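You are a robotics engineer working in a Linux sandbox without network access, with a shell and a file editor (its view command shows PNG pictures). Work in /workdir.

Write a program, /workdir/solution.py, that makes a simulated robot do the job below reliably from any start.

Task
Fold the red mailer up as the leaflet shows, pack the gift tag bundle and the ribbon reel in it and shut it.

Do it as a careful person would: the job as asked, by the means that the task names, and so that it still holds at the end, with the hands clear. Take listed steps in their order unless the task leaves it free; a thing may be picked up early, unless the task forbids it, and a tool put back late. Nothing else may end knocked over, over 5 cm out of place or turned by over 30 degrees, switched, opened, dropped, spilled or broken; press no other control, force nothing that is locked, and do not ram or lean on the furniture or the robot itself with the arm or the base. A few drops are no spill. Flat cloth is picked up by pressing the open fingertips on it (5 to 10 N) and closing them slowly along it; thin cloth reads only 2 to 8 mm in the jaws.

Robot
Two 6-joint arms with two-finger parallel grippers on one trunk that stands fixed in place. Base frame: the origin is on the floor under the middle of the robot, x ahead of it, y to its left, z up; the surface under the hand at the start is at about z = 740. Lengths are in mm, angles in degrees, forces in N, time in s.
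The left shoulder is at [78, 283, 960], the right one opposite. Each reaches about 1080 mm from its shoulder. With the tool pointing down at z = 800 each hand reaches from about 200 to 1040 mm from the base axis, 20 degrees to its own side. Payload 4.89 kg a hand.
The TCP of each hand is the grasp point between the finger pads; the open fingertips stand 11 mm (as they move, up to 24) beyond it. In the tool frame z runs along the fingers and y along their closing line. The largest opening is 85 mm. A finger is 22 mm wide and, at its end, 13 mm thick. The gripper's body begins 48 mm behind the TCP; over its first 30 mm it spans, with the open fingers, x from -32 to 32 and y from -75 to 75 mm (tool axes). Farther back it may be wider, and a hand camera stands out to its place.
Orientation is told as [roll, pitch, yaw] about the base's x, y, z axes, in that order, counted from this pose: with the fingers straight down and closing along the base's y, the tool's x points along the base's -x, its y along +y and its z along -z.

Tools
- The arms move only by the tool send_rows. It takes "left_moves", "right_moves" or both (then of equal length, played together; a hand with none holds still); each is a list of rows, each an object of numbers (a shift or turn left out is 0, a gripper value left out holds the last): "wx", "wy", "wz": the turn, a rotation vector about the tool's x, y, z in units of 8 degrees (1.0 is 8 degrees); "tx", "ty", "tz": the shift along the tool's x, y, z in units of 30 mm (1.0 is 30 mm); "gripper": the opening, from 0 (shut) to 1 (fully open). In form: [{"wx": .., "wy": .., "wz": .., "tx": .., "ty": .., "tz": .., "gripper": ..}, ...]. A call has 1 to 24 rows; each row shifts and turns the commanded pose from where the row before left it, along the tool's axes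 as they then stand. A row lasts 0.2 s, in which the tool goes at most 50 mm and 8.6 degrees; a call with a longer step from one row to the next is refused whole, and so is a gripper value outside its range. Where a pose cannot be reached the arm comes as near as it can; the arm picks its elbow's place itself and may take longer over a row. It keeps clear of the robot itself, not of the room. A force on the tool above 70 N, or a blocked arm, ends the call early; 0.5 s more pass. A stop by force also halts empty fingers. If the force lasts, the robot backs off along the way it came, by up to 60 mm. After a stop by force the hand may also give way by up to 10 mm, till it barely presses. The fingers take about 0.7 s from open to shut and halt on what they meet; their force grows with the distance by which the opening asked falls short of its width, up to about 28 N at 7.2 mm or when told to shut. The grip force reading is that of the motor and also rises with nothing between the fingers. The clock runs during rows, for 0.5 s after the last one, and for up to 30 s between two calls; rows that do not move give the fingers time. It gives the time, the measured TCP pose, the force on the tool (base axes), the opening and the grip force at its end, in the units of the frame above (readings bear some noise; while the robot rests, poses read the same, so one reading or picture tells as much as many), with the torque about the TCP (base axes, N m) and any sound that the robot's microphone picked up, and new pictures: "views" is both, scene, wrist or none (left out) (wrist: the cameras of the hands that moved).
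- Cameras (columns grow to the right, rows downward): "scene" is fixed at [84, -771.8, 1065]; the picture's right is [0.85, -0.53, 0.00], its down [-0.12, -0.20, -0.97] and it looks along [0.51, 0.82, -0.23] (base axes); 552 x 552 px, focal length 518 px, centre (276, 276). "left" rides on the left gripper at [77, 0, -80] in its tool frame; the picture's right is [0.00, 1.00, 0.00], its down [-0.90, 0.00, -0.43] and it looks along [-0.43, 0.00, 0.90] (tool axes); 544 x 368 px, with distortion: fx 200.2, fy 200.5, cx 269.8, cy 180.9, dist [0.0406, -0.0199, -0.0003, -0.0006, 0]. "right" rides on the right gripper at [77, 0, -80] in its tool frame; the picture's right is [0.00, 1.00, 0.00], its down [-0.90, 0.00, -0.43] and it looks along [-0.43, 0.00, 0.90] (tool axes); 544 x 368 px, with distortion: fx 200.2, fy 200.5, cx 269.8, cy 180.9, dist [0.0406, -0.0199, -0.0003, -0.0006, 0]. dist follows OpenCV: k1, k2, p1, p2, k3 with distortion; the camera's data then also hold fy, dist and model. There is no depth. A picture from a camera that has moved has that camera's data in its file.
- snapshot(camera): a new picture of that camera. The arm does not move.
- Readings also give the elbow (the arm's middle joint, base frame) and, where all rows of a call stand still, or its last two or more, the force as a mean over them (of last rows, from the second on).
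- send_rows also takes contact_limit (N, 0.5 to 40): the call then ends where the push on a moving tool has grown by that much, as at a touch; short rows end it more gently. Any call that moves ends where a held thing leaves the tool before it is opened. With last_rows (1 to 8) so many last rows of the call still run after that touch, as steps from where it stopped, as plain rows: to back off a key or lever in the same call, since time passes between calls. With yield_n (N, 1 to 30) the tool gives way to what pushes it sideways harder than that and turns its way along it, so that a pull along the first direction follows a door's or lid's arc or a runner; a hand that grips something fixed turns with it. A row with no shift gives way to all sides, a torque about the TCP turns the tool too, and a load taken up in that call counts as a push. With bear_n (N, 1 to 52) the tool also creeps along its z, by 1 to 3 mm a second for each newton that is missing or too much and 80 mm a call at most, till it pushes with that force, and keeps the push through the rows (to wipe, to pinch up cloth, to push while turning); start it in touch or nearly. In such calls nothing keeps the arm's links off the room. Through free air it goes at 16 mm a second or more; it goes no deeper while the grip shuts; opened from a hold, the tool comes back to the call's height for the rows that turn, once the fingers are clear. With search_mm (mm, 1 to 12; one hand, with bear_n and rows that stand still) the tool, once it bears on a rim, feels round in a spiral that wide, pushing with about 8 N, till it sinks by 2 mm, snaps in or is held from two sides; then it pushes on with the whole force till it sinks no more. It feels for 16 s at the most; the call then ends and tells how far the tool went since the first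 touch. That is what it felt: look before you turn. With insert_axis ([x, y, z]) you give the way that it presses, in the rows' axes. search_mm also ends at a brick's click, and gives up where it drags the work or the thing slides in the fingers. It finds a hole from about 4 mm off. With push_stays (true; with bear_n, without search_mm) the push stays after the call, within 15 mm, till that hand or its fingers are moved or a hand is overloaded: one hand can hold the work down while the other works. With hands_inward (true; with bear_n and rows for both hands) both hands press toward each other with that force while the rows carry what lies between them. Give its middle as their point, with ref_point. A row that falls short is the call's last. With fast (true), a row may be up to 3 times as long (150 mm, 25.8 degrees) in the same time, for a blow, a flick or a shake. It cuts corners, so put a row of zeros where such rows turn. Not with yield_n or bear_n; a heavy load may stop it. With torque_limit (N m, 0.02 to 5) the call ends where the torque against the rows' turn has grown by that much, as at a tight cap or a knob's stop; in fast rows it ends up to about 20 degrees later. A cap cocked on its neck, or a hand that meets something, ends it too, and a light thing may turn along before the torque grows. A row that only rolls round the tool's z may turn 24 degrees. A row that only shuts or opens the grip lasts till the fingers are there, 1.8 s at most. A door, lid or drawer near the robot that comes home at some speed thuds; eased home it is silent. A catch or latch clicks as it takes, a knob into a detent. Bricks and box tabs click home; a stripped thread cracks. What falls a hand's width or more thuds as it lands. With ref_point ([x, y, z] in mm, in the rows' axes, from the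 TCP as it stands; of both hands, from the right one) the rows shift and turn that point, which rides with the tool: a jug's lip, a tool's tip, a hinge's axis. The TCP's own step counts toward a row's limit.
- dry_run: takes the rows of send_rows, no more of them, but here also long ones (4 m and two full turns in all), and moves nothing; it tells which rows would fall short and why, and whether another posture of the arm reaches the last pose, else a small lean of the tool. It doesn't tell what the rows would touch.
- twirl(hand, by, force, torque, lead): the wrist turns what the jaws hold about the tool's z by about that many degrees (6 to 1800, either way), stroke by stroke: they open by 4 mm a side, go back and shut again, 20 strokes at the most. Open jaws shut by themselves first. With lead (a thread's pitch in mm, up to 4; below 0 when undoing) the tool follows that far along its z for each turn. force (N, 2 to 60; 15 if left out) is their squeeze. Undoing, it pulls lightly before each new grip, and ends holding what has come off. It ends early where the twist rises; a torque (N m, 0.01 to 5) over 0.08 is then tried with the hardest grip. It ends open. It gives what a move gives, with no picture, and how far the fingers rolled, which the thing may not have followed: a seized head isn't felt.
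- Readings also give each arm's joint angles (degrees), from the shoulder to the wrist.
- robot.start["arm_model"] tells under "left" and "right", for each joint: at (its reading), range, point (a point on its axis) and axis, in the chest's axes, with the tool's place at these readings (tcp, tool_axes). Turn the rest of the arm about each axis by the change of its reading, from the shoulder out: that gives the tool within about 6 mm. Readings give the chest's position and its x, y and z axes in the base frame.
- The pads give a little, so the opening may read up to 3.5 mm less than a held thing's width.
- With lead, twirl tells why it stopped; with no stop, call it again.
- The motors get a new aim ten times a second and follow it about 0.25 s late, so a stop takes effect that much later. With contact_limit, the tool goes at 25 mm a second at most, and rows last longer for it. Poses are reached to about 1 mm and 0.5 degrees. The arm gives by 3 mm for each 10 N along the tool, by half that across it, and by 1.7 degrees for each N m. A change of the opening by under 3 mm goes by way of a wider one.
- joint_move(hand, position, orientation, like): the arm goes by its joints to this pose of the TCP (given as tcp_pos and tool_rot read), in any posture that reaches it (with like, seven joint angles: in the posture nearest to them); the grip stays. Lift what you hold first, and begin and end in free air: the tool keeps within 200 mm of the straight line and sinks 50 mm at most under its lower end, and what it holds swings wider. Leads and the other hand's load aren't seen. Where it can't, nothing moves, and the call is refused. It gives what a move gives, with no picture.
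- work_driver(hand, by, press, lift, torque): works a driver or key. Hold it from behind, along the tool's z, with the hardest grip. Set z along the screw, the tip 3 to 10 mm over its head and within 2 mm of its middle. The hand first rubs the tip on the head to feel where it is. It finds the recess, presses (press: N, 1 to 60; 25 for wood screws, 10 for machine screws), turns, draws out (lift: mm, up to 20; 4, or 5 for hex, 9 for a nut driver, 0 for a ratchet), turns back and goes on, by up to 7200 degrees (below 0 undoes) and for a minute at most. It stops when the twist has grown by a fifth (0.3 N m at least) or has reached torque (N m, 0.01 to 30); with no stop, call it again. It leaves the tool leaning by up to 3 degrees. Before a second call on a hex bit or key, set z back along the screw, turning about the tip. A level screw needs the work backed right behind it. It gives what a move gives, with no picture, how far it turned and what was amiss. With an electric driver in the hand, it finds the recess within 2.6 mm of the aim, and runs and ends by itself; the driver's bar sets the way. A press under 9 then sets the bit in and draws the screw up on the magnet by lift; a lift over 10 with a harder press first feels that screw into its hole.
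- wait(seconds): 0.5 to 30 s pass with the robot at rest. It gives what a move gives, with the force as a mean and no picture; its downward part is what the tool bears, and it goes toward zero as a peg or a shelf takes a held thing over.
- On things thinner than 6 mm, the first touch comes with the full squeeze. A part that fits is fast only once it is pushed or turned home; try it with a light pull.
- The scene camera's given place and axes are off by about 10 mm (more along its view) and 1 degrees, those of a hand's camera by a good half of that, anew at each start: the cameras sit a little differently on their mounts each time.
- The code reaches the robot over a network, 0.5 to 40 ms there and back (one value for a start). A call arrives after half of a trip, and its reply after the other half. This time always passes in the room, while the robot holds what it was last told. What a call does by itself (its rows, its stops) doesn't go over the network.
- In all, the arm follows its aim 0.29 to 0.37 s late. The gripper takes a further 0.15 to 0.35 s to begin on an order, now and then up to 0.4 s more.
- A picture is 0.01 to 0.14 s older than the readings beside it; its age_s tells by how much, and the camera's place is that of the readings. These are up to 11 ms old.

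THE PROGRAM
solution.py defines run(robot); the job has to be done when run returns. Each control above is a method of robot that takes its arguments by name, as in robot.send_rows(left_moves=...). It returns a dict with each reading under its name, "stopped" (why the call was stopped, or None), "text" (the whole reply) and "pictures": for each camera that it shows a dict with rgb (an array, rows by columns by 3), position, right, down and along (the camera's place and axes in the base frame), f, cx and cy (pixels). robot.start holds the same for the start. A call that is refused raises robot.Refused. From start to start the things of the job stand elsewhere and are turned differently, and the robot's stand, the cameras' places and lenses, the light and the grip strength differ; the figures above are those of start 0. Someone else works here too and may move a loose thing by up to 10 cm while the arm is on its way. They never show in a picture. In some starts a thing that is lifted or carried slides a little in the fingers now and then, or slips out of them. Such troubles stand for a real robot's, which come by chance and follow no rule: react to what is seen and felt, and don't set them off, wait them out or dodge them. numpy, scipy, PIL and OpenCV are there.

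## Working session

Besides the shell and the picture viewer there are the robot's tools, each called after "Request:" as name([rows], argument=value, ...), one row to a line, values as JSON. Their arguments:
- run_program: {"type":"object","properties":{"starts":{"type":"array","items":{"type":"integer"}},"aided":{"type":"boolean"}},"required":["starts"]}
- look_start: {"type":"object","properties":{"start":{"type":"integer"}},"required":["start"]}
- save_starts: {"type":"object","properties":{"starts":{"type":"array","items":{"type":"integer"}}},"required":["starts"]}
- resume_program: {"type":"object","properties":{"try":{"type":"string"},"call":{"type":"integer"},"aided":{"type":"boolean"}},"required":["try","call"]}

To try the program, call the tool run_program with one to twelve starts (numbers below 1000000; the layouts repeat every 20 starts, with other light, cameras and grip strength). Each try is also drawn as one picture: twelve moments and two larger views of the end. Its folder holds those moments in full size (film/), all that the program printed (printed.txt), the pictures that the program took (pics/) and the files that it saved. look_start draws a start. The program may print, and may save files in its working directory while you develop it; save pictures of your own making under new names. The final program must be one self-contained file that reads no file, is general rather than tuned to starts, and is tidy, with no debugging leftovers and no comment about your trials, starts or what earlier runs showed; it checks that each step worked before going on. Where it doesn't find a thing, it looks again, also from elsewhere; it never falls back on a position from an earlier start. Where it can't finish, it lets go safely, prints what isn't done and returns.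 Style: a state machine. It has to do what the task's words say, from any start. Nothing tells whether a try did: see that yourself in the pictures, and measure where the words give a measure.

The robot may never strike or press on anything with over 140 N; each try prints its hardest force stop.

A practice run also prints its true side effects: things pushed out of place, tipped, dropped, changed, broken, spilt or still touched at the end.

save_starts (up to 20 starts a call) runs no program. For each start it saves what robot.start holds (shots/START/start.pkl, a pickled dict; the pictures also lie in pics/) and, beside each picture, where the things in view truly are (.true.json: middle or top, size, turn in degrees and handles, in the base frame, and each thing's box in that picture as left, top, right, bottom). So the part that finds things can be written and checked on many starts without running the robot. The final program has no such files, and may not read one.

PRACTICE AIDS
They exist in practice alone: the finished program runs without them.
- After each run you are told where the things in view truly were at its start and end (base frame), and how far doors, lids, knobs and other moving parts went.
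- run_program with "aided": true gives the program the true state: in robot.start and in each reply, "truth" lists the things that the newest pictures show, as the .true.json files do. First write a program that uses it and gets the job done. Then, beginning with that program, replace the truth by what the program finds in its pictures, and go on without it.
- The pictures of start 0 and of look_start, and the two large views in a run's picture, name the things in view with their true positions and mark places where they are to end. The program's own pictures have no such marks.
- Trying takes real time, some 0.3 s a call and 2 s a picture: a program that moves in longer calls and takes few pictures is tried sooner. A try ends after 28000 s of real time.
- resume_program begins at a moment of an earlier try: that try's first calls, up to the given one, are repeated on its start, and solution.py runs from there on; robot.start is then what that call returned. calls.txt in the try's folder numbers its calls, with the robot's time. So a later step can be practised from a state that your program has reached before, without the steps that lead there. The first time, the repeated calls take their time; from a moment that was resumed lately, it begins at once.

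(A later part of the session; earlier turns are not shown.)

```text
truly, at the end (base frame, mm): red mailer right wall top middle [438.0, -76.0, 798.0], turned to 86.6 degrees (shut 90.0, open 0.0); red mailer left wall top middle [427.0, 81.0, 798.0], turned to 86.6 degrees (shut 90.0, open 0.0); red mailer right lid wing middle [437.0, -70.0, 775.0], turned to 90.6 degrees (shut 90.0, open 0.0); red mailer right outer wall middle [438.0, -78.0, 770.0], turned to 89.5 degrees (shut 90.0, open 0.0); red mailer right inner wall middle [438.0, -73.0, 771.0], turned to 92.6 degrees (shut 90.0, open 0.0); red mailer lid middle [432.0, 2.0, 796.0], turned to 90.8 degrees (shut 90.0, open 0.0); red mailer left lid wing middle [427.0, 72.0, 775.0], turned to 96.6 degrees (shut 90.0, open 0.0); red mailer left outer wall middle [426.0, 83.0, 770.0], turned to 89.5 degrees (shut 90.0, open 0.0); red mailer left inner wall middle [427.0, 78.0, 771.0], turned to 92.6 degrees (shut 90.0, open 0.0); red mailer back wall middle [482.0, 6.0, 770.0], turned to 91.3 degrees (shut 90.0, open 0.0); red mailer tuck flap middle [383.0, -1.0, 769.0], turned to 88.6 degrees (shut 90.0, open 0.0); red mailer front wall middle [379.0, -1.0, 769.0], turned to 86.0 degrees (shut 90.0, open 0.0); red mailer left front ear middle [396.0, 78.0, 769.0], turned to 89.6 degrees (shut 90.0, open 0.0); mailer leaflet middle [860.0, -102.0, 873.0], turned -77.0 degrees
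truly, parts that move: red mailer right inner wall turns from 90 (shut) to 0 (open) degrees: 0 at the start, 0 to 155.9 on the way, 92.6 at the end; red mailer right wall top turns from 90 (shut) to 0 (open) degrees: 0 at the start, 0 to 89.3 on the way, 86.6 at the end; red mailer left inner wall turns from 90 (shut) to 0 (open) degrees: 0.3 at the start, 0.2 to 155.9 on the way, 92.6 at the end; red mailer left wall top turns from 90 (shut) to 0 (open) degrees: 0.2 at the start, -1.1 to 88.4 on the way, 86.6 at the end; red mailer right back ear turns from 90 (shut) to 0 (open) degrees: 0.4 at the start, -13.2 to 149.2 on the way, 89.5 at the end; red mailer left back ear turns from 90 (shut) to 0 (open) degrees: -0 at the start, -13.2 to 151 on the way, 89.5 at the end; red mailer left outer wall turns from 90 (shut) to 0 (open) degrees: -0.6 at the start, -1.2 to 90.5 on the way, 89.5 at the end; red mailer right outer wall turns from 90 (shut) to 0 (open) degrees: 0.3 at the start, 0 to 90.4 on the way, 89.5 at the end
The mailer is packed and shut.

start 106: the program ran to its end; ended at 820 s after 344 calls; force stops 0; side effects: none; picture: runs/062_start106/film.png
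truly, at the start (base frame, mm): red mailer middle [631.0, 94.0, 741.0], turned 0.0 degrees; gift tag bundle middle [537.0, 461.0, 748.0], turned -159.0 degrees; red mailer inside top [631.0, 98.0, 742.0], turned 0.0 degrees; ribbon reel middle [756.0, -186.0, 749.0], turned -9.0 degrees; red mailer tuck flap middle [630.0, 327.0, 741.0], turned to -0.0 degrees (shut 90.0, open 0.0); red mailer front wall middle [631.0, 15.0, 741.0], turned to 0.0 degrees (shut 90.0, open 0.0); red mailer lid middle [630.0, 252.0, 741.0], turned to -0.0 degrees (shut 90.0, open 0.0); red mailer left front ear middle [531.0, 16.0, 741.0], turned to -0.0 degrees (shut 90.0, open 0.0); red mailer left lid wing middle [537.0, 252.0, 741.0], turned to 0.0 degrees (shut 90.0, open 0.0); red mailer right lid wing middle [724.0, 253.0, 741.0], turned to 0.0 degrees (shut 90.0, open 0.0); red mailer right front ear middle [732.0, 16.0, 741.0], turned to -0.0 degrees (shut 90.0, open 0.0); red mailer back wall middle [631.0, 173.0, 741.0], turned to -0.0 degrees (shut 90.0, open 0.0); red mailer left outer wall middle [521.0, 93.0, 741.0], turned to -0.0 degrees (shut 90.0, open 0.0); red mailer left back ear middle [530.0, 171.0, 741.0], turned to 0.0 degrees (shut 90.0, open 0.0); red mailer left wall top middle [491.0, 93.0, 741.0], turned to -0.0 degrees (shut 90.0, open 0.0); red mailer right back ear middle [731.0, 172.0, 741.0], turned to 0.0 degrees (shut 90.0, open 0.0)
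truly, at the end (base frame, mm): red mailer right wall top middle [581.0, -83.0, 798.0], turned to 86.6 degrees (shut 90.0, open 0.0); red mailer left wall top middle [583.0, 75.0, 798.0], turned to 86.1 degrees (shut 90.0, open 0.0); red mailer right lid wing middle [581.0, -76.0, 775.0], turned to 91.8 degrees (shut 90.0, open 0.0); red mailer right outer wall middle [581.0, -85.0, 770.0], turned to 89.5 degrees (shut 90.0, open 0.0); red mailer right inner wall middle [582.0, -80.0, 771.0], turned to 92.6 degrees (shut 90.0, open 0.0); red mailer lid middle [582.0, -4.0, 796.0], turned to 91.1 degrees (shut 90.0, open 0.0); red mailer left lid wing middle [582.0, 67.0, 775.0], turned to 94.9 degrees (shut 90.0, open 0.0); red mailer left outer wall middle [583.0, 77.0, 770.0], turned to 89.5 degrees (shut 90.0, open 0.0); red mailer left inner wall middle [583.0, 72.0, 771.0], turned to 93.2 degrees (shut 90.0, open 0.0); red mailer left front ear middle [552.0, 75.0, 769.0], turned to 89.8 degrees (shut 90.0, open 0.0); red mailer back wall middle [633.0, -4.0, 770.0], turned to 91.3 degrees (shut 90.0, open 0.0); red mailer tuck flap middle [533.0, -3.0, 768.0], turned to 88.4 degrees (shut 90.0, open 0.0); red mailer front wall middle [529.0, -3.0, 769.0], turned to 85.9 degrees (shut 90.0, open 0.0); mailer leaflet middle [1008.0, 18.0, 873.0], turned -88.0 degrees
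truly, parts that move: red mailer tuck flap turns from 90 (shut) to 0 (open) degrees: -0 at the start, -0 to 99.1 on the way, 88.4 at the end; red mailer front wall turns from 90 (shut) to 0 (open) degrees: 0 at the start, 0 to 147.4 on the way, 85.9 at the end; red mailer lid turns from 90 (shut) to 0 (open) degrees: -0 at the start, -29.1 to 91.1 on the way, 91.1 at the end; red mailer left front ear turns from 90 (shut) to 0 (open) degrees: -0 at the start, -13.8 to 158.8 on the way, 89.8 at the end; red mailer left lid wing turns from 90 (shut) to 0 (open) degrees: 0 at the start, 0 to 161.4 on the way, 94.9 at the end; red mailer right lid wing turns from 90 (shut) to 0 (open) degrees: 0 at the start, 0 to 156.2 on the way, 91.8 at the end; red mailer right front ear turns from 90 (shut) to 0 (open) degrees: -0 at the start, -13.8 to 154.3 on the way, 89.4 at the end; red mailer back wall turns from 90 (shut) to 0 (open) degrees: -0 at the start, -0.1 to 105.6 on the way, 91.3 at the end
The mailer is packed and shut.

start 107: the program ran to its end; ended at 920 s after 385 calls; force stops 0; side effects: none; picture: runs/062_start107/film.png
truly, at the start (base frame, mm): red mailer middle [718.0, 35.0, 741.0], turned -174.0 degrees; gift tag bundle middle [708.0, 229.0, 748.0], turned -11.0 degrees; red mailer inside top [718.0, 31.0, 742.0], turned -174.0 degrees; ribbon reel middle [673.0, -324.0, 749.0], turned -169.0 degrees; red mailer right lid wing middle [643.0, -133.0, 741.0], turned to 0.0 degrees (shut 90.0, open 0.0); red mailer tuck flap middle [744.0, -197.0, 741.0], turned to -0.0 degrees (shut 90.0, open 0.0); red mailer lid middle [735.0, -122.0, 741.0], turned to -0.0 degrees (shut 90.0, open 0.0); red mailer right back ear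 middle [627.0, -54.0, 741.0], turned to 0.0 degrees (shut 90.0, open 0.0); red mailer front wall middle [709.0, 114.0, 741.0], turned to 0.0 degrees (shut 90.0, open 0.0); red mailer left front ear middle [809.0, 124.0, 741.0], turned to -0.0 degrees (shut 90.0, open 0.0); red mailer back wall middle [727.0, -44.0, 741.0], turned to -0.0 degrees (shut 90.0, open 0.0); red mailer right front ear middle [609.0, 101.0, 741.0], turned to -0.0 degrees (shut 90.0, open 0.0); red mailer left lid wing middle [829.0, -113.0, 741.0], turned to 0.0 degrees (shut 90.0, open 0.0); red mailer right outer wall middle [609.0, 23.0, 741.0], turned to -0.0 degrees (shut 90.0, open 0.0); red mailer right wall top middle [578.0, 19.0, 741.0], turned to -0.0 degrees (shut 90.0, open 0.0); red mailer right inner wall middle [549.0, 16.0, 741.0], turned to -0.0 degrees (shut 90.0, open 0.0)
truly, at the end (base frame, mm): red mailer right wall top middle [515.0, -74.0, 798.0], turned to 86.9 degrees (shut 90.0, open 0.0); red mailer left wall top middle [516.0, 84.0, 798.0], turned to 88.4 degrees (shut 90.0, open 0.0); red mailer right lid wing middle [514.0, -65.0, 775.0], turned to 95.6 degrees (shut 90.0, open 0.0); red mailer right outer wall middle [515.0, -76.0, 770.0], turned to 89.5 degrees (shut 90.0, open 0.0); red mailer right inner wall middle [515.0, -71.0, 770.0], turned to 92.3 degrees (shut 90.0, open 0.0); red mailer lid middle [515.0, 5.0, 796.0], turned to 91.0 degrees (shut 90.0, open 0.0); red mailer left lid wing middle [515.0, 75.0, 775.0], turned to 98.4 degrees (shut 90.0, open 0.0); red mailer left outer wall middle [516.0, 86.0, 770.0], turned to 89.5 degrees (shut 90.0, open 0.0); red mailer left inner wall middle [516.0, 81.0, 770.0], turned to 90.9 degrees (shut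 90.0, open 0.0); red mailer front wall middle [464.0, 5.0, 769.0], turned to 89.0 degrees (shut 90.0, open 0.0); red mailer tuck flap middle [466.0, 5.0, 769.0], turned to 88.6 degrees (shut 90.0, open 0.0); red mailer back wall middle [565.0, 5.0, 770.0], turned to 91.3 degrees (shut 90.0, open 0.0)
truly, parts that move: red mailer right lid wing turns from 90 (shut) to 0 (open) degrees: 0 at the start, 0 to 162.4 on the way, 95.6 at the end; red mailer tuck flap turns from 90 (shut) to 0 (open) degrees: -0 at the start, -0 to 103.5 on the way, 88.6 at the end; red mailer lid turns from 90 (shut) to 0 (open) degrees: -0 at the start, -34.2 to 91 on the way, 91 at the end; red mailer right back ear turns from 90 (shut) to 0 (open) degrees: 0 at the start, -20 to 147.4 on the way, 89.5 at the end; red mailer front wall turns from 90 (shut) to 0 (open) degrees: 0 at the start, 0 to 145.9 on the way, 89 at the end; red mailer left front ear turns from 90 (shut) to 0 (open) degrees: -0 at the start, -10.3 to 157.2 on the way, 89.7 at the end; red mailer back wall turns from 90 (shut) to 0 (open) degrees: -0 at the start, -0.1 to 149.2 on the way, 91.3 at the end; red mailer right front ear turns from 90 (shut) to 0 (open) degrees: -0 at the start, -10.3 to 166.7 on the way, 89.4 at the end
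lower_lid: the mailer has been moved
The mailer is packed and shut.

start 108: the program ran to its end; ended at 838 s after 357 calls; force stops 0; side effects: none; picture: runs/062_start108/film.png
truly, at the start (base frame, mm): red mailer middle [459.0, -51.0, 741.0], turned -72.0 degrees; gift tag bundle middle [400.0, 186.0, 748.0], turned -179.0 degrees; red mailer inside top [463.0, -49.0, 742.0], turned -72.0 degrees; ribbon reel middle [448.0, -265.0, 749.0], turned 156.0 degrees; red mailer left lid wing middle [582.0, 87.0, 741.0], turned to 0.0 degrees (shut 90.0, open 0.0); red mailer left back ear middle [503.0, 69.0, 741.0], turned to 0.0 degrees (shut 90.0, open 0.0); red mailer lid middle [610.0, -3.0, 741.0], turned to -0.0 degrees (shut 90.0, open 0.0); red mailer tuck flap middle [681.0, 20.0, 741.0], turned to -0.0 degrees (shut 90.0, open 0.0); red mailer left inner wall middle [408.0, 112.0, 741.0], turned to -0.0 degrees (shut 90.0, open 0.0); red mailer left wall top middle [417.0, 83.0, 741.0], turned to -0.0 degrees (shut 90.0, open 0.0); red mailer left outer wall middle [426.0, 54.0, 741.0], turned to -0.0 degrees (shut 90.0, open 0.0); red mailer back wall middle [535.0, -26.0, 741.0], turned to -0.0 degrees (shut 90.0, open 0.0); red mailer right inner wall middle [511.0, -213.0, 741.0], turned to -0.0 degrees (shut 90.0, open 0.0); red mailer right wall top middle [502.0, -184.0, 741.0], turned to -0.0 degrees (shut 90.0, open 0.0); snow card middle [558.0, -690.0, 796.0], turned -90.0 degrees; backing card middle [654.0, -690.0, 796.0], turned -90.0 degrees
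truly, at the end (base frame, mm): red mailer right wall top middle [436.0, -80.0, 798.0], turned to 85.9 degrees (shut 90.0, open 0.0); red mailer left wall top middle [426.0, 77.0, 798.0], turned to 86.4 degrees (shut 90.0, open 0.0); red mailer right lid wing middle [435.0, -72.0, 775.0], turned to 95.7 degrees (shut 90.0, open 0.0); red mailer right outer wall middle [437.0, -82.0, 770.0], turned to 89.5 degrees (shut 90.0, open 0.0); red mailer right inner wall middle [436.0, -77.0, 771.0], turned to 93.4 degrees (shut 90.0, open 0.0); red mailer lid middle [431.0, -1.0, 796.0], turned to 91.0 degrees (shut 90.0, open 0.0); red mailer left lid wing middle [426.0, 70.0, 775.0], turned to 94.2 degrees (shut 90.0, open 0.0); red mailer left outer wall middle [426.0, 80.0, 770.0], turned to 89.5 degrees (shut 90.0, open 0.0); red mailer left inner wall middle [427.0, 74.0, 771.0], turned to 92.9 degrees (shut 90.0, open 0.0); red mailer back wall middle [482.0, 2.0, 770.0], turned to 91.3 degrees (shut 90.0, open 0.0); red mailer front wall middle [379.0, -5.0, 769.0], turned to 86.2 degrees (shut 90.0, open 0.0); red mailer tuck flap middle [382.0, -4.0, 769.0], turned to 88.5 degrees (shut 90.0, open 0.0); red mailer left front ear middle [396.0, 75.0, 769.0], turned to 89.8 degrees (shut 90.0, open 0.0); mailer leaflet middle [863.0, -22.0, 873.0], turned -85.0 degrees
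truly, parts that move: red mailer left lid wing turns from 90 (shut) to 0 (open) degrees: 0 at the start, 0 to 160.2 on the way, 94.2 at the end; red mailer left back ear turns from 90 (shut) to 0 (open) degrees: 0 at the start, -12 to 153.5 on the way, 89.5 at the end; red mailer lid turns from 90 (shut) to 0 (open) degrees: -0 at the start, -29.6 to 91 on the way, 91 at the end; red mailer tuck flap turns from 90 (shut) to 0 (open) degrees: -0 at the start, -0 to 100.2 on the way, 88.5 at the end; red mailer left inner wall turns from 90 (shut) to 0 (open) degrees: -0 at the start, -0 to 155.9 on the way, 92.9 at the end; red mailer left wall top turns from 90 (shut) to 0 (open) degrees: -0 at the start, -1.1 to 88.1 on the way, 86.4 at the end; red mailer left outer wall turns from 90 (shut) to 0 (open) degrees: -0 at the start, -3 to 90.5 on the way, 89.5 at the end; red mailer back wall turns from 90 (shut) to 0 (open) degrees: -0 at the start, -0.1 to 106.3 on the way, 91.3 at the end
The mailer is packed and shut.

start 109: the program ran to its end; ended at 857 s after 369 calls; force stops 0; side effects: none; picture: runs/062_start109/film.png
truly, at the start (base frame, mm): red mailer middle [620.0, 6.0, 741.0], turned -116.0 degrees; gift tag bundle middle [777.0, 259.0, 748.0], turned -160.0 degrees; red mailer inside top [623.0, 4.0, 742.0], turned -116.0 degrees; ribbon reel middle [649.0, -264.0, 749.0], turned -115.0 degrees; red mailer right inner wall middle [546.0, -148.0, 741.0], turned to -0.0 degrees (shut 90.0, open 0.0); red mailer right wall top middle [559.0, -121.0, 741.0], turned to -0.0 degrees (shut 90.0, open 0.0); red mailer right outer wall middle [572.0, -93.0, 741.0], turned to -0.0 degrees (shut 90.0, open 0.0); red mailer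 right back ear middle [646.0, -119.0, 741.0], turned to 0.0 degrees (shut 90.0, open 0.0); red mailer right front ear middle [506.0, -51.0, 741.0], turned to -0.0 degrees (shut 90.0, open 0.0); red mailer left inner wall middle [694.0, 159.0, 741.0], turned to -0.0 degrees (shut 90.0, open 0.0); red mailer left wall top middle [681.0, 132.0, 741.0], turned to -0.0 degrees (shut 90.0, open 0.0); red mailer right lid wing middle [722.0, -148.0, 741.0], turned to 0.0 degrees (shut 90.0, open 0.0); red mailer left front ear middle [593.0, 130.0, 741.0], turned to -0.0 degrees (shut 90.0, open 0.0); red mailer left outer wall middle [667.0, 104.0, 741.0], turned to -0.0 degrees (shut 90.0, open 0.0); red mailer front wall middle [548.0, 40.0, 741.0], turned to 0.0 degrees (shut 90.0, open 0.0); red mailer back wall middle [691.0, -29.0, 741.0], turned to -0.0 degrees (shut 90.0, open 0.0)
truly, at the end (base frame, mm): red mailer middle [481.0, -3.0, 741.0], turned -91.0 degrees; red mailer right wall top middle [480.0, -82.0, 798.0], turned to 86.7 degrees (shut 90.0, open 0.0); red mailer left wall top middle [483.0, 76.0, 798.0], turned to 91.6 degrees (shut 90.0, open 0.0); red mailer right lid wing middle [479.0, -74.0, 775.0], turned to 94.7 degrees (shut 90.0, open 0.0); red mailer right outer wall middle [480.0, -84.0, 770.0], turned to 89.5 degrees (shut 90.0, open 0.0); red mailer right inner wall middle [480.0, -79.0, 771.0], turned to 92.6 degrees (shut 90.0, open 0.0); red mailer right front ear middle [449.0, -81.0, 769.0], turned to 89.4 degrees (shut 90.0, open 0.0); red mailer lid middle [481.0, -3.0, 796.0], turned to 91.0 degrees (shut 90.0, open 0.0); red mailer left lid wing middle [482.0, 67.0, 775.0], turned to 98.0 degrees (shut 90.0, open 0.0);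 red mailer left outer wall middle [483.0, 78.0, 770.0], turned to 89.5 degrees (shut 90.0, open 0.0); red mailer left inner wall middle [483.0, 73.0, 770.0], turned to 87.7 degrees (shut 90.0, open 0.0); red mailer left front ear middle [452.0, 76.0, 769.0], turned to 89.6 degrees (shut 90.0, open 0.0); red mailer back wall middle [532.0, -4.0, 770.0], turned to 91.3 degrees (shut 90.0, open 0.0); red mailer tuck flap middle [432.0, -2.0, 768.0], turned to 88.5 degrees (shut 90.0, open 0.0); red mailer front wall middle [428.0, -2.0, 769.0], turned to 85.9 degrees (shut 90.0, open 0.0); mailer leaflet middle [992.0, 85.0, 873.0], turned -92.0 degrees
truly, parts that move: red mailer right inner wall turns from 90 (shut) to 0 (open) degrees: -0 at the start, -0 to 156 on the way, 92.6 at the end; red mailer right wall top turns from 90 (shut) to 0 (open) degrees: -0 at the start, -0.4 to 88.6 on the way, 86.7 at the end; red mailer right outer wall turns from 90 (shut) to 0 (open) degrees: -0 at the start, -0 to 90.2 on the way, 89.5 at the end; red mailer right back ear turns from 90 (shut) to 0 (open) degrees: 0 at the start, -14.7 to 148.6 on the way, 89.5 at the end; red mailer right front ear turns from 90 (shut) to 0 (open) degrees: -0 at the start, -13.1 to 161.3 on the way, 89.4 at the end; red mailer left inner wall turns from 90 (shut) to 0 (open) degrees: -0 at the start, -0.1 to 100 on the way, 87.7 at the end; red mailer left wall top turns from 90 (shut) to 0 (open) degrees: -0 at the start, -1.2 to 156.5 on the way, 91.6 at the end; red mailer right lid wing turns from 90 (shut) to 0 (open) degrees: 0 at the start, 0 to 161.2 on the way, 94.7 at the end
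lower_lid: the mailer has been moved
The mailer is packed and shut.

start 110: the program ran to its end; ended at 923 s after 387 calls; force stops 0; side effects: none; picture: runs/062_start110/film.png
truly, at the start (base frame, mm): red mailer middle [512.0, -78.0, 741.0], turned -152.0 degrees; gift tag bundle middle [577.0, 169.0, 748.0], turned -123.0 degrees; red mailer inside top [513.0, -82.0, 742.0], turned -152.0 degrees; ribbon reel middle [383.0, -291.0, 749.0], turned 25.0 degrees; red mailer tuck flap middle [622.0, -283.0, 741.0], turned to -0.0 degrees (shut 90.0, open 0.0); red mailer left front ear middle [563.0, 38.0, 741.0], turned to -0.0 degrees (shut 90.0, open 0.0); red mailer lid middle [587.0, -217.0, 741.0], turned to -0.0 degrees (shut 90.0, open 0.0); red mailer left lid wing middle [669.0, -174.0, 741.0], turned to 0.0 degrees (shut 90.0, open 0.0); red mailer front wall middle [474.0, -9.0, 741.0], turned to 0.0 degrees (shut 90.0, open 0.0); red mailer right lid wing middle [505.0, -263.0, 741.0], turned to 0.0 degrees (shut 90.0, open 0.0); red mailer left wall top middle [635.0, -12.0, 741.0], turned to -0.0 degrees (shut 90.0, open 0.0); red mailer left inner wall middle [661.0, 3.0, 741.0], turned to -0.0 degrees (shut 90.0, open 0.0); red mailer left outer wall middle [608.0, -26.0, 741.0], turned to -0.0 degrees (shut 90.0, open 0.0); mailer leaflet middle [863.0, -80.0, 873.0], turned -88.0 degrees; red mailer back wall middle [549.0, -148.0, 741.0], turned to -0.0 degrees (shut 90.0, open 0.0); red mailer left back ear middle [637.0, -99.0, 741.0], turned to 0.0 degrees (shut 90.0, open 0.0)
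truly, at the end (base frame, mm): red mailer right wall top middle [461.0, -85.0, 798.0], turned to 86.7 degrees (shut 90.0, open 0.0); red mailer left wall top middle [473.0, 72.0, 798.0], turned to 86.3 degrees (shut 90.0, open 0.0); red mailer right lid wing middle [468.0, -79.0, 775.0], turned to 91.3 degrees (shut 90.0, open 0.0); red mailer right outer wall middle [461.0, -88.0, 770.0], turned to 89.5 degrees (shut 90.0, open 0.0); red mailer right inner wall middle [461.0, -82.0, 771.0], turned to 92.6 degrees (shut 90.0, open 0.0); red mailer lid middle [474.0, -7.0, 796.0], turned to 97.5 degrees (shut 90.0, open 0.0); red mailer left back ear middle [504.0, 69.0, 770.0], turned to 89.4 degrees (shut 90.0, open 0.0); red mailer left lid wing middle [479.0, 63.0, 775.0], turned to 94.6 degrees (shut 90.0, open 0.0); red mailer left outer wall middle [473.0, 74.0, 770.0], turned to 89.5 degrees (shut 90.0, open 0.0); red mailer left inner wall middle [473.0, 69.0, 771.0], turned to 92.9 degrees (shut 90.0, open 0.0); red mailer left front ear middle [444.0, 74.0, 768.0], turned to 89.4 degrees (shut 90.0, open 0.0); red mailer back wall middle [521.0, -11.0, 769.0], turned to 84.7 degrees (shut 90.0, open 0.0); red mailer tuck flap middle [421.0, -3.0, 769.0], turned to 81.4 degrees (shut 90.0, open 0.0); red mailer front wall middle [416.0, -3.0, 769.0], turned to 89.0 degrees (shut 90.0, open 0.0); mailer leaflet middle [863.0, -80.0, 873.0], turned -88.0 degrees
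truly, parts that move: red mailer tuck flap turns from 90 (shut) to 0 (open) degrees: -0 at the start, -0 to 97.4 on the way, 81.4 at the end; red mailer left front ear turns from 90 (shut) to 0 (open) degrees: -0 at the start, -12.2 to 159.7 on the way, 89.4 at the end; red mailer lid turns from 90 (shut) to 0 (open) degrees: -0 at the start, -27.4 to 97.7 on the way, 97.5 at the end; red mailer left lid wing turns from 90 (shut) to 0 (open) degrees: 0 at the start, 0 to 161.3 on the way, 94.6 at the end; red mailer front wall turns from 90 (shut) to 0 (open) degrees: 0 at the start, 0 to 146.9 on the way, 89 at the end; red mailer right lid wing turns from 90 (shut) to 0 (open) degrees: 0 at the start, 0 to 160.2 on the way, 91.3 at the end; red mailer left wall top turns from 90 (shut) to 0 (open) degrees: -0 at the start, -1 to 88.4 on the way, 86.3 at the end; red mailer left inner wall turns from 90 (shut) to 0 (open) degrees: -0 at the start, -0.1 to 156 on the way, 92.9 at the end
tuck_flap: the mailer has been moved
The mailer is packed and shut.

start 111: the program ran to its end; ended at 856 s after 402 calls; force stops 0; side effects: none; picture: runs/062_start111/film.png
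truly, at the start (base frame, mm): red mailer middle [485.0, -163.0, 741.0], turned -96.0 degrees; gift tag bundle middle [565.0, 97.0, 748.0], turned -63.0 degrees; red mailer inside top [489.0, -164.0, 742.0], turned -96.0 degrees; ribbon reel middle [396.0, -442.0, 749.0], turned 45.0 degrees; snow card middle [558.0, -740.0, 796.0], turned -90.0 degrees; red mailer left inner wall middle [502.0, 6.0, 741.0], turned to -0.0 degrees (shut 90.0, open 0.0); village card middle [510.0, -740.0, 796.0], turned -90.0 degrees; mountain card middle [606.0, -740.0, 796.0], turned -90.0 degrees; red mailer left wall top middle [499.0, -24.0, 741.0], turned to -0.0 degrees (shut 90.0, open 0.0); backing card middle [654.0, -740.0, 796.0], turned -90.0 degrees; red mailer left outer wall middle [496.0, -54.0, 741.0], turned to -0.0 degrees (shut 90.0, open 0.0); red mailer left back ear middle [572.0, -71.0, 741.0], turned to 0.0 degrees (shut 90.0, open 0.0); card holder middle [582.0, -740.0, 754.0], turned -90.0 degrees; red mailer left front ear middle [417.0, -55.0, 741.0], turned to -0.0 degrees (shut 90.0, open 0.0); red mailer left lid wing middle [652.0, -86.0, 741.0], turned to 0.0 degrees (shut 90.0, open 0.0); frame lid middle [395.0, -740.0, 753.0], turned -90.0 degrees
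truly, at the end (base frame, mm): red mailer middle [555.0, -134.0, 792.0], turned -117.0 degrees; gift tag bundle middle [550.0, -59.0, 748.0], turned 4.0 degrees; red mailer inside top [556.0, -134.0, 788.0], turned -117.0 degrees; ribbon reel middle [591.0, -190.0, 755.0], turned -26.0 degrees; red mailer left front ear middle [613.0, -75.0, 825.0], turned to 89.4 degrees (shut 90.0, open 0.0); red mailer right front ear middle [541.0, -215.0, 825.0], turned to 89.4 degrees (shut 90.0, open 0.0); red mailer right wall top middle [570.0, -230.0, 798.0], turned to 86.5 degrees (shut 90.0, open 0.0); red mailer front wall middle [574.0, -143.0, 847.0], turned to 86.1 degrees (shut 90.0, open 0.0); red mailer left wall top middle [642.0, -89.0, 798.0], turned to 86.2 degrees (shut 90.0, open 0.0); red mailer left outer wall middle [618.0, -75.0, 795.0], turned to 89.5 degrees (shut 90.0, open 0.0); red mailer right outer wall middle [543.0, -219.0, 795.0], turned to 89.5 degrees (shut 90.0, open 0.0); red mailer right inner wall middle [546.0, -214.0, 795.0], turned to 92.7 degrees (shut 90.0, open 0.0); red mailer left inner wall middle [616.0, -80.0, 795.0], turned to 93.1 degrees (shut 90.0, open 0.0); red mailer right lid wing middle [609.0, -264.0, 767.0], turned to 27.9 degrees (shut 90.0, open 0.0); red mailer left lid wing middle [697.0, -101.0, 758.0], turned to 0.4 degrees (shut 90.0, open 0.0); mailer leaflet middle [878.0, -104.0, 873.0], turned -91.0 degrees
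truly, parts that move: red mailer left inner wall turns from 90 (shut) to 0 (open) degrees: -0 at the start, -0 to 155.8 on the way, 93.1 at the end; red mailer left wall top turns from 90 (shut) to 0 (open) degrees: -0 at the start, -1 to 87.7 on the way, 86.2 at the end; red mailer left outer wall turns from 90 (shut) to 0 (open) degrees: -0 at the start, -0.2 to 90.5 on the way, 89.5 at the end; red mailer left back ear turns from 90 (shut) to 0 (open) degrees: 0 at the start, -13.4 to 150.9 on the way, 89.4 at the end; red mailer left front ear turns from 90 (shut) to 0 (open) degrees: -0 at the start, -11 to 158.9 on the way, 89.4 at the end; red mailer left lid wing turns from 90 (shut) to 0 (open) degrees: 0 at the start, 0 to 0.5 on the way, 0.4 at the end; red mailer back wall turns from 90 (shut) to 0 (open) degrees: -0 at the start, -0.1 to 106 on the way, 83.3 at the end; red mailer right outer wall turns from 90 (shut) to 0 (open) degrees: -0 at the start, -0.1 to 90.4 on the way, 89.5 at the end
pack bundle: the gift tag bundle met something on its way down
pack bundle: the gift tag bundle is not where it was
pack bundle: the mailer does not look as it should
recover: the mailer does not look as it should
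recover: the mailer does not look as it should
recover: the mailer does not look as it should
recover: the mailer does not look as it should
recover: the mailer does not look as it should
Not done: free_mailer and the steps after it.
```

View /workdir/runs/062_start111/film.png

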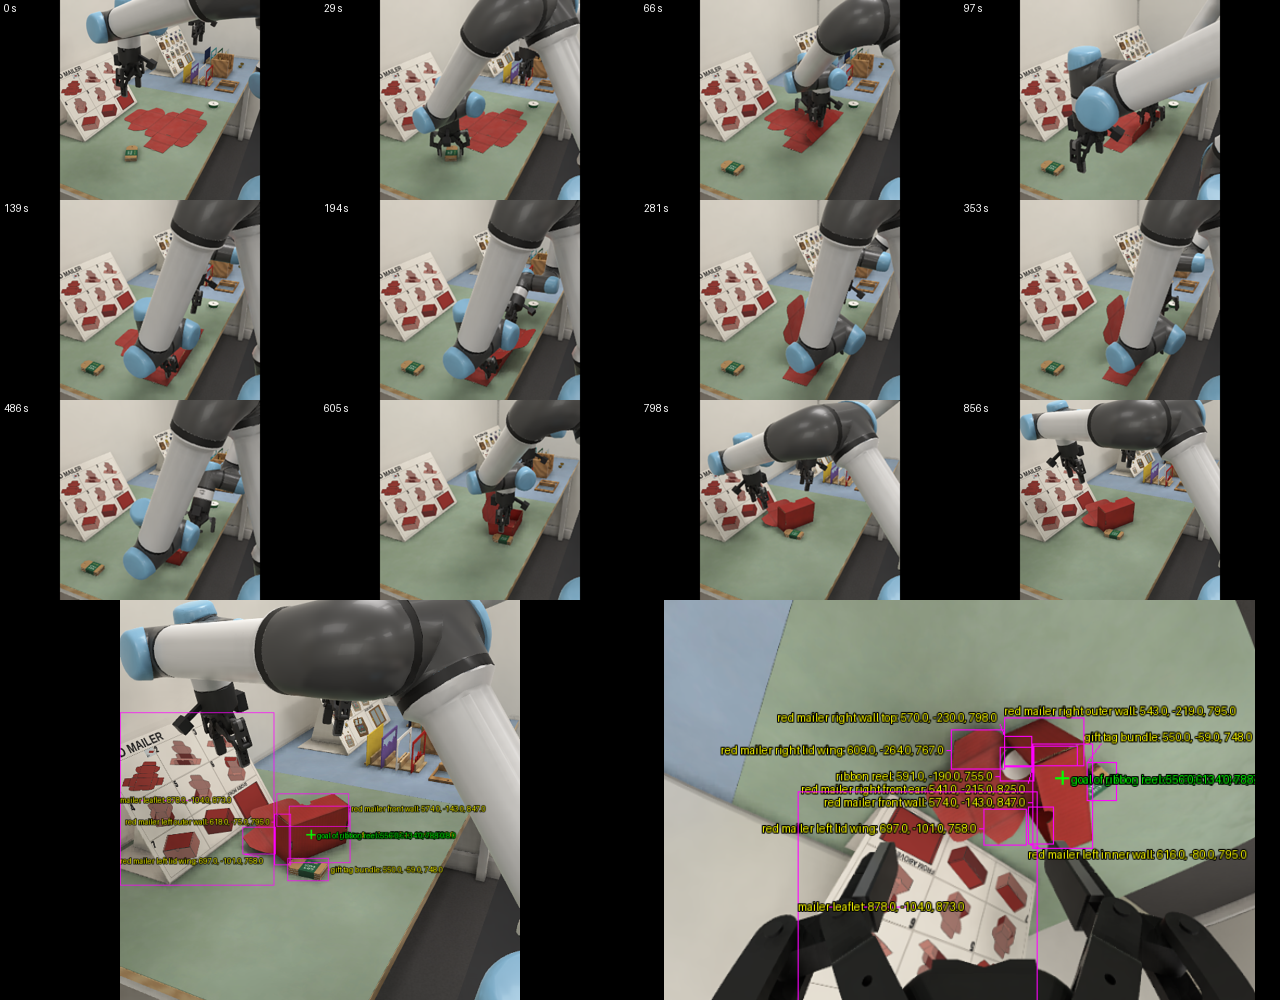

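View /workdir/runs/062_start110/film.png

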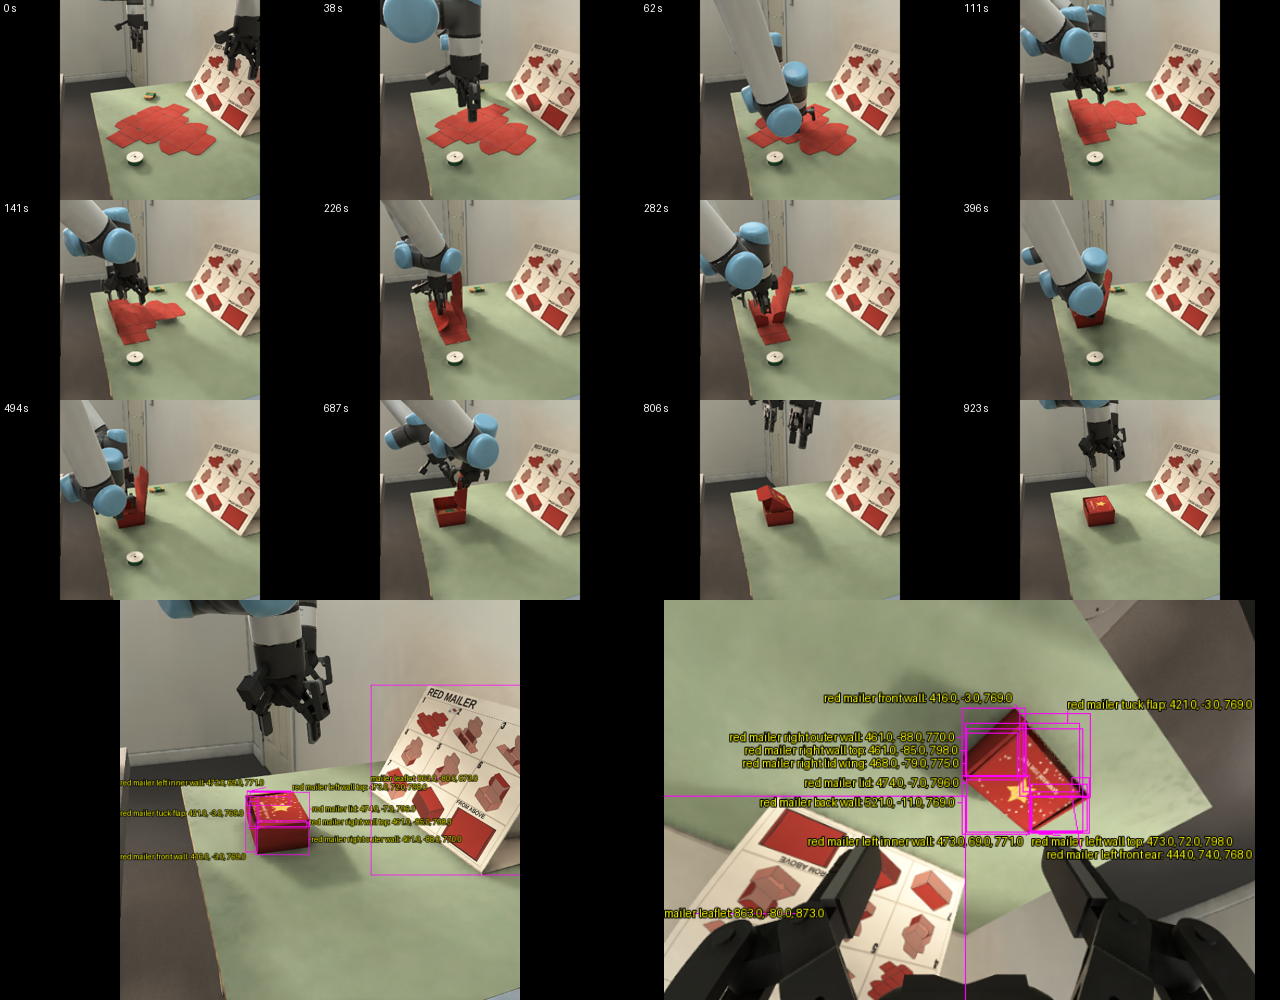

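```bash
cd /workdir && tail -130 runs/062_start111/calls.txt | cut -c1-200; ls runs/062_start111/pics | tail -50
```

```text
273 620.6 s snapshot
274 626.2 s send_rows
275 631.6 s send_rows
276 631.7 s snapshot
277 631.7 s snapshot
278 634.1 s send_rows
279 636.0 s send_rows
280 639.4 s send_rows
281 640.9 s send_rows
282 641.9 s send_rows
283 647.4 s send_rows
284 648.2 s send_rows
285 648.2 s snapshot
286 648.3 s snapshot
287 653.7 s send_rows
288 656.7 s send_rows
289 656.7 s snapshot
290 659.5 s send_rows
291 661.4 s send_rows
292 662.8 s send_rows
293 663.9 s send_rows
294 665.5 s send_rows
295 668.1 s send_rows
296 668.2 s snapshot
297 668.2 s snapshot
298 670.5 s send_rows
299 670.5 s snapshot
300 670.6 s snapshot
301 677.7 s send_rows
302 677.7 s snapshot
303 677.8 s snapshot
304 683.0 s send_rows
305 683.1 s snapshot
306 683.1 s snapshot
307 685.4 s send_rows
308 685.4 s snapshot
309 685.5 s snapshot
310 690.5 s send_rows
311 690.5 s snapshot
312 690.6 s snapshot
313 693.3 s send_rows
314 693.3 s snapshot
315 693.3 s snapshot
316 698.9 s send_rows
317 702.3 s send_rows
318 702.3 s snapshot
319 705.1 s send_rows
320 705.1 s snapshot
321 707.7 s send_rows
322 709.1 s send_rows
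323 709.1 s snapshot
324 713.6 s send_rows
325 713.6 s snapshot
326 713.6 s snapshot
327 716.5 s send_rows
328 721.9 s send_rows
329 723.0 s send_rows
330 724.9 s send_rows
331 726.3 s send_rows
332 728.8 s send_rows
333 728.8 s snapshot
334 728.8 s snapshot
335 731.0 s send_rows
336 732.9 s send_rows
337 734.4 s send_rows
338 737.4 s send_rows
339 737.4 s snapshot
340 737.5 s snapshot
341 739.8 s send_rows
342 739.8 s snapshot
343 739.8 s snapshot
344 749.2 s send_rows
345 749.2 s snapshot
346 749.2 s snapshot
347 752.4 s send_rows
348 754.3 s send_rows
349 755.9 s send_rows
350 757.6 s send_rows
351 762.2 s send_rows
352 762.2 s snapshot
353 762.3 s snapshot
354 764.6 s send_rows
355 764.6 s snapshot
356 764.7 s snapshot
357 773.5 s send_rows
358 773.5 s snapshot
359 773.5 s snapshot
360 776.6 s send_rows
361 778.5 s send_rows
362 780.3 s send_rows
363 782.2 s send_rows
364 786.8 s send_rows
365 786.8 s snapshot
366 786.9 s snapshot
367 789.2 s send_rows
368 789.2 s snapshot
369 789.2 s snapshot
370 798.0 s send_rows
371 798.0 s snapshot
372 798.1 s snapshot
373 801.5 s send_rows
374 803.4 s send_rows
375 805.2 s send_rows
376 807.1 s send_rows
377 811.8 s send_rows
378 811.8 s snapshot
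379 811.8 s snapshot
380 814.1 s send_rows
381 814.1 s snapshot
382 814.1 s snapshot
383 822.4 s send_rows
384 822.4 s snapshot
385 822.4 s snapshot
386 826.1 s send_rows
387 827.9 s send_rows
388 829.8 s send_rows
389 831.6 s send_rows
390 836.3 s send_rows
391 836.3 s snapshot
392 836.4 s snapshot
393 838.6 s send_rows
394 838.7 s snapshot
395 838.7 s snapshot
396 847.2 s send_rows
397 847.3 s snapshot
398 847.3 s snapshot
399 850.8 s send_rows
400 852.6 s send_rows
401 854.5 s send_rows
402 856.3 s send_rows
393_right.json
393_right.png
400_left.json
400_left.png
401_right.json
401_right.png
403_left.json
403_left.png
404_right.json
404_right.png
406_left.json
406_left.png
407_right.json
407_right.png
413_left.json
413_left.png
414_right.json
414_right.png
416_left.json
416_left.png
417_right.json
417_right.png
420_left.json
420_left.png
421_right.json
421_right.png
427_left.json
427_left.png
428_right.json
428_right.png
430_left.json
430_left.png
431_right.json
431_right.png
433_left.json
433_left.png
434_right.json
434_right.png
440_left.json
440_left.png
441_right.json
441_right.png
443_left.json
443_left.png
444_right.json
444_right.png
447_left.json
447_left.png
448_right.json
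448_right.png
```

```bash
cd /workdir && sed -n 235,275p runs/062_start111/calls.txt; ls runs/062_start111/pics | grep png | tr '\n' ' '; cat runs/062_start111/pics/393_right.json; ls my | tr '\n' ' '
```

```text
235 553.3 s snapshot
236 553.4 s snapshot
237 556.2 s send_rows
238 560.5 s send_rows
239 564.5 s send_rows
240 566.2 s send_rows
241 569.2 s send_rows
242 570.3 s send_rows
243 572.8 s send_rows
244 572.8 s snapshot
245 572.8 s snapshot
246 577.5 s send_rows
247 581.0 s send_rows
248 581.0 s snapshot
249 583.8 s send_rows
250 583.8 s snapshot
251 586.4 s send_rows
252 587.8 s send_rows
253 587.9 s snapshot
254 592.3 s send_rows
255 592.3 s snapshot
256 592.4 s snapshot
257 595.2 s send_rows
258 597.4 s send_rows
259 598.2 s send_rows
260 600.5 s send_rows
261 602.7 s send_rows
262 604.6 s send_rows
263 606.8 s send_rows
264 608.3 s send_rows
265 611.3 s send_rows
266 611.4 s snapshot
267 611.4 s snapshot
268 613.7 s send_rows
269 613.7 s snapshot
270 613.7 s snapshot
271 620.6 s send_rows
272 620.6 s snapshot
273 620.6 s snapshot
274 626.2 s send_rows
275 631.6 s send_rows
000_left.png 000_right.png 000_scene.png 002_left.png 003_right.png 006_left.png 007_right.png 009_left.png 010_right.png 013_left.png 014_right.png 018_left.png 020_left.png 031_left.png 035_left.png 036_right.png 053_left.png 054_right.png 058_left.png 059_right.png 069_left.png 070_right.png 074_left.png 075_right.png 087_left.png 088_right.png 093_left.png 094_right.png 118_left.png 119_right.png 122_left.png 123_right.png 141_left.png 142_right.png 144_left.png 145_right.png 163_left.png 164_right.png 166_left.png 167_right.png 172_left.png 173_right.png 212_left.png 213_right.png 215_left.png 216_right.png 221_left.png 222_right.png 257_left.png 258_right.png 261_right.png 263_right.png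 266_left.png 269_left.png 270_right.png 277_left.png 278_right.png 287_left.png 288_right.png 291_left.png 293_left.png 296_right.png 298_left.png 299_right.png 310_left.png 311_right.png 313_left.png 314_right.png 316_left.png 317_right.png 320_left.png 321_right.png 330_left.png 331_right.png 334_right.png 341_left.png 342_right.png 344_left.png 345_right.png 348_left.png 349_right.png 351_left.png 352_right.png 354_left.png 355_right.png 357_left.png 358_right.png 360_left.png 361_right.png 364_left.png 366_left.png 369_right.png 372_left.png 373_right.png 380_left.png 381_right.png 386_left.png 387_right.png 389_left.png 390_right.png 392_left.png 393_right.png 400_left.png 401_right.png 403_left.png 404_right.png 406_left.png 407_right.png 413_left.png 414_right.png 416_left.png 417_right.png 420_left.png 421_right.png 427_left.png 428_right.png 430_left.png 431_right.png 433_left.png 434_right.png 440_left.png 441_right.png 443_left.png 444_right.png 447_left.png 448_right.png {"position": [538.6, -343.1, 952.8], "right": [-0.6447, 0.7644, -0.007], "down": [0.6196, 0.5279, 0.5809], "along": [0.4477, 0.3703, -0.814], "f": 200.2, "cx": 269.8, "cy": 180.9, "fy": 200.5, "dist": [0.0406, -0.0199, -0.0003, -0.0006, 0], "model": "radial", "age_s": 0.034}a.png b.png bundle.pkl bundle.py c.png cam.py check.py dev.py e1.py e2.py ed.py layouts.py lib.py list_truth.py mean.png mock.py mod.py mont.py scenes0.png scenes1.png src_057 src_061 src_v1 t1.py t10.py t2.py t3.py t30.py t4.py t5.py t6.py t7.py t8.py t9.py x.py x1.py x2.py 
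```

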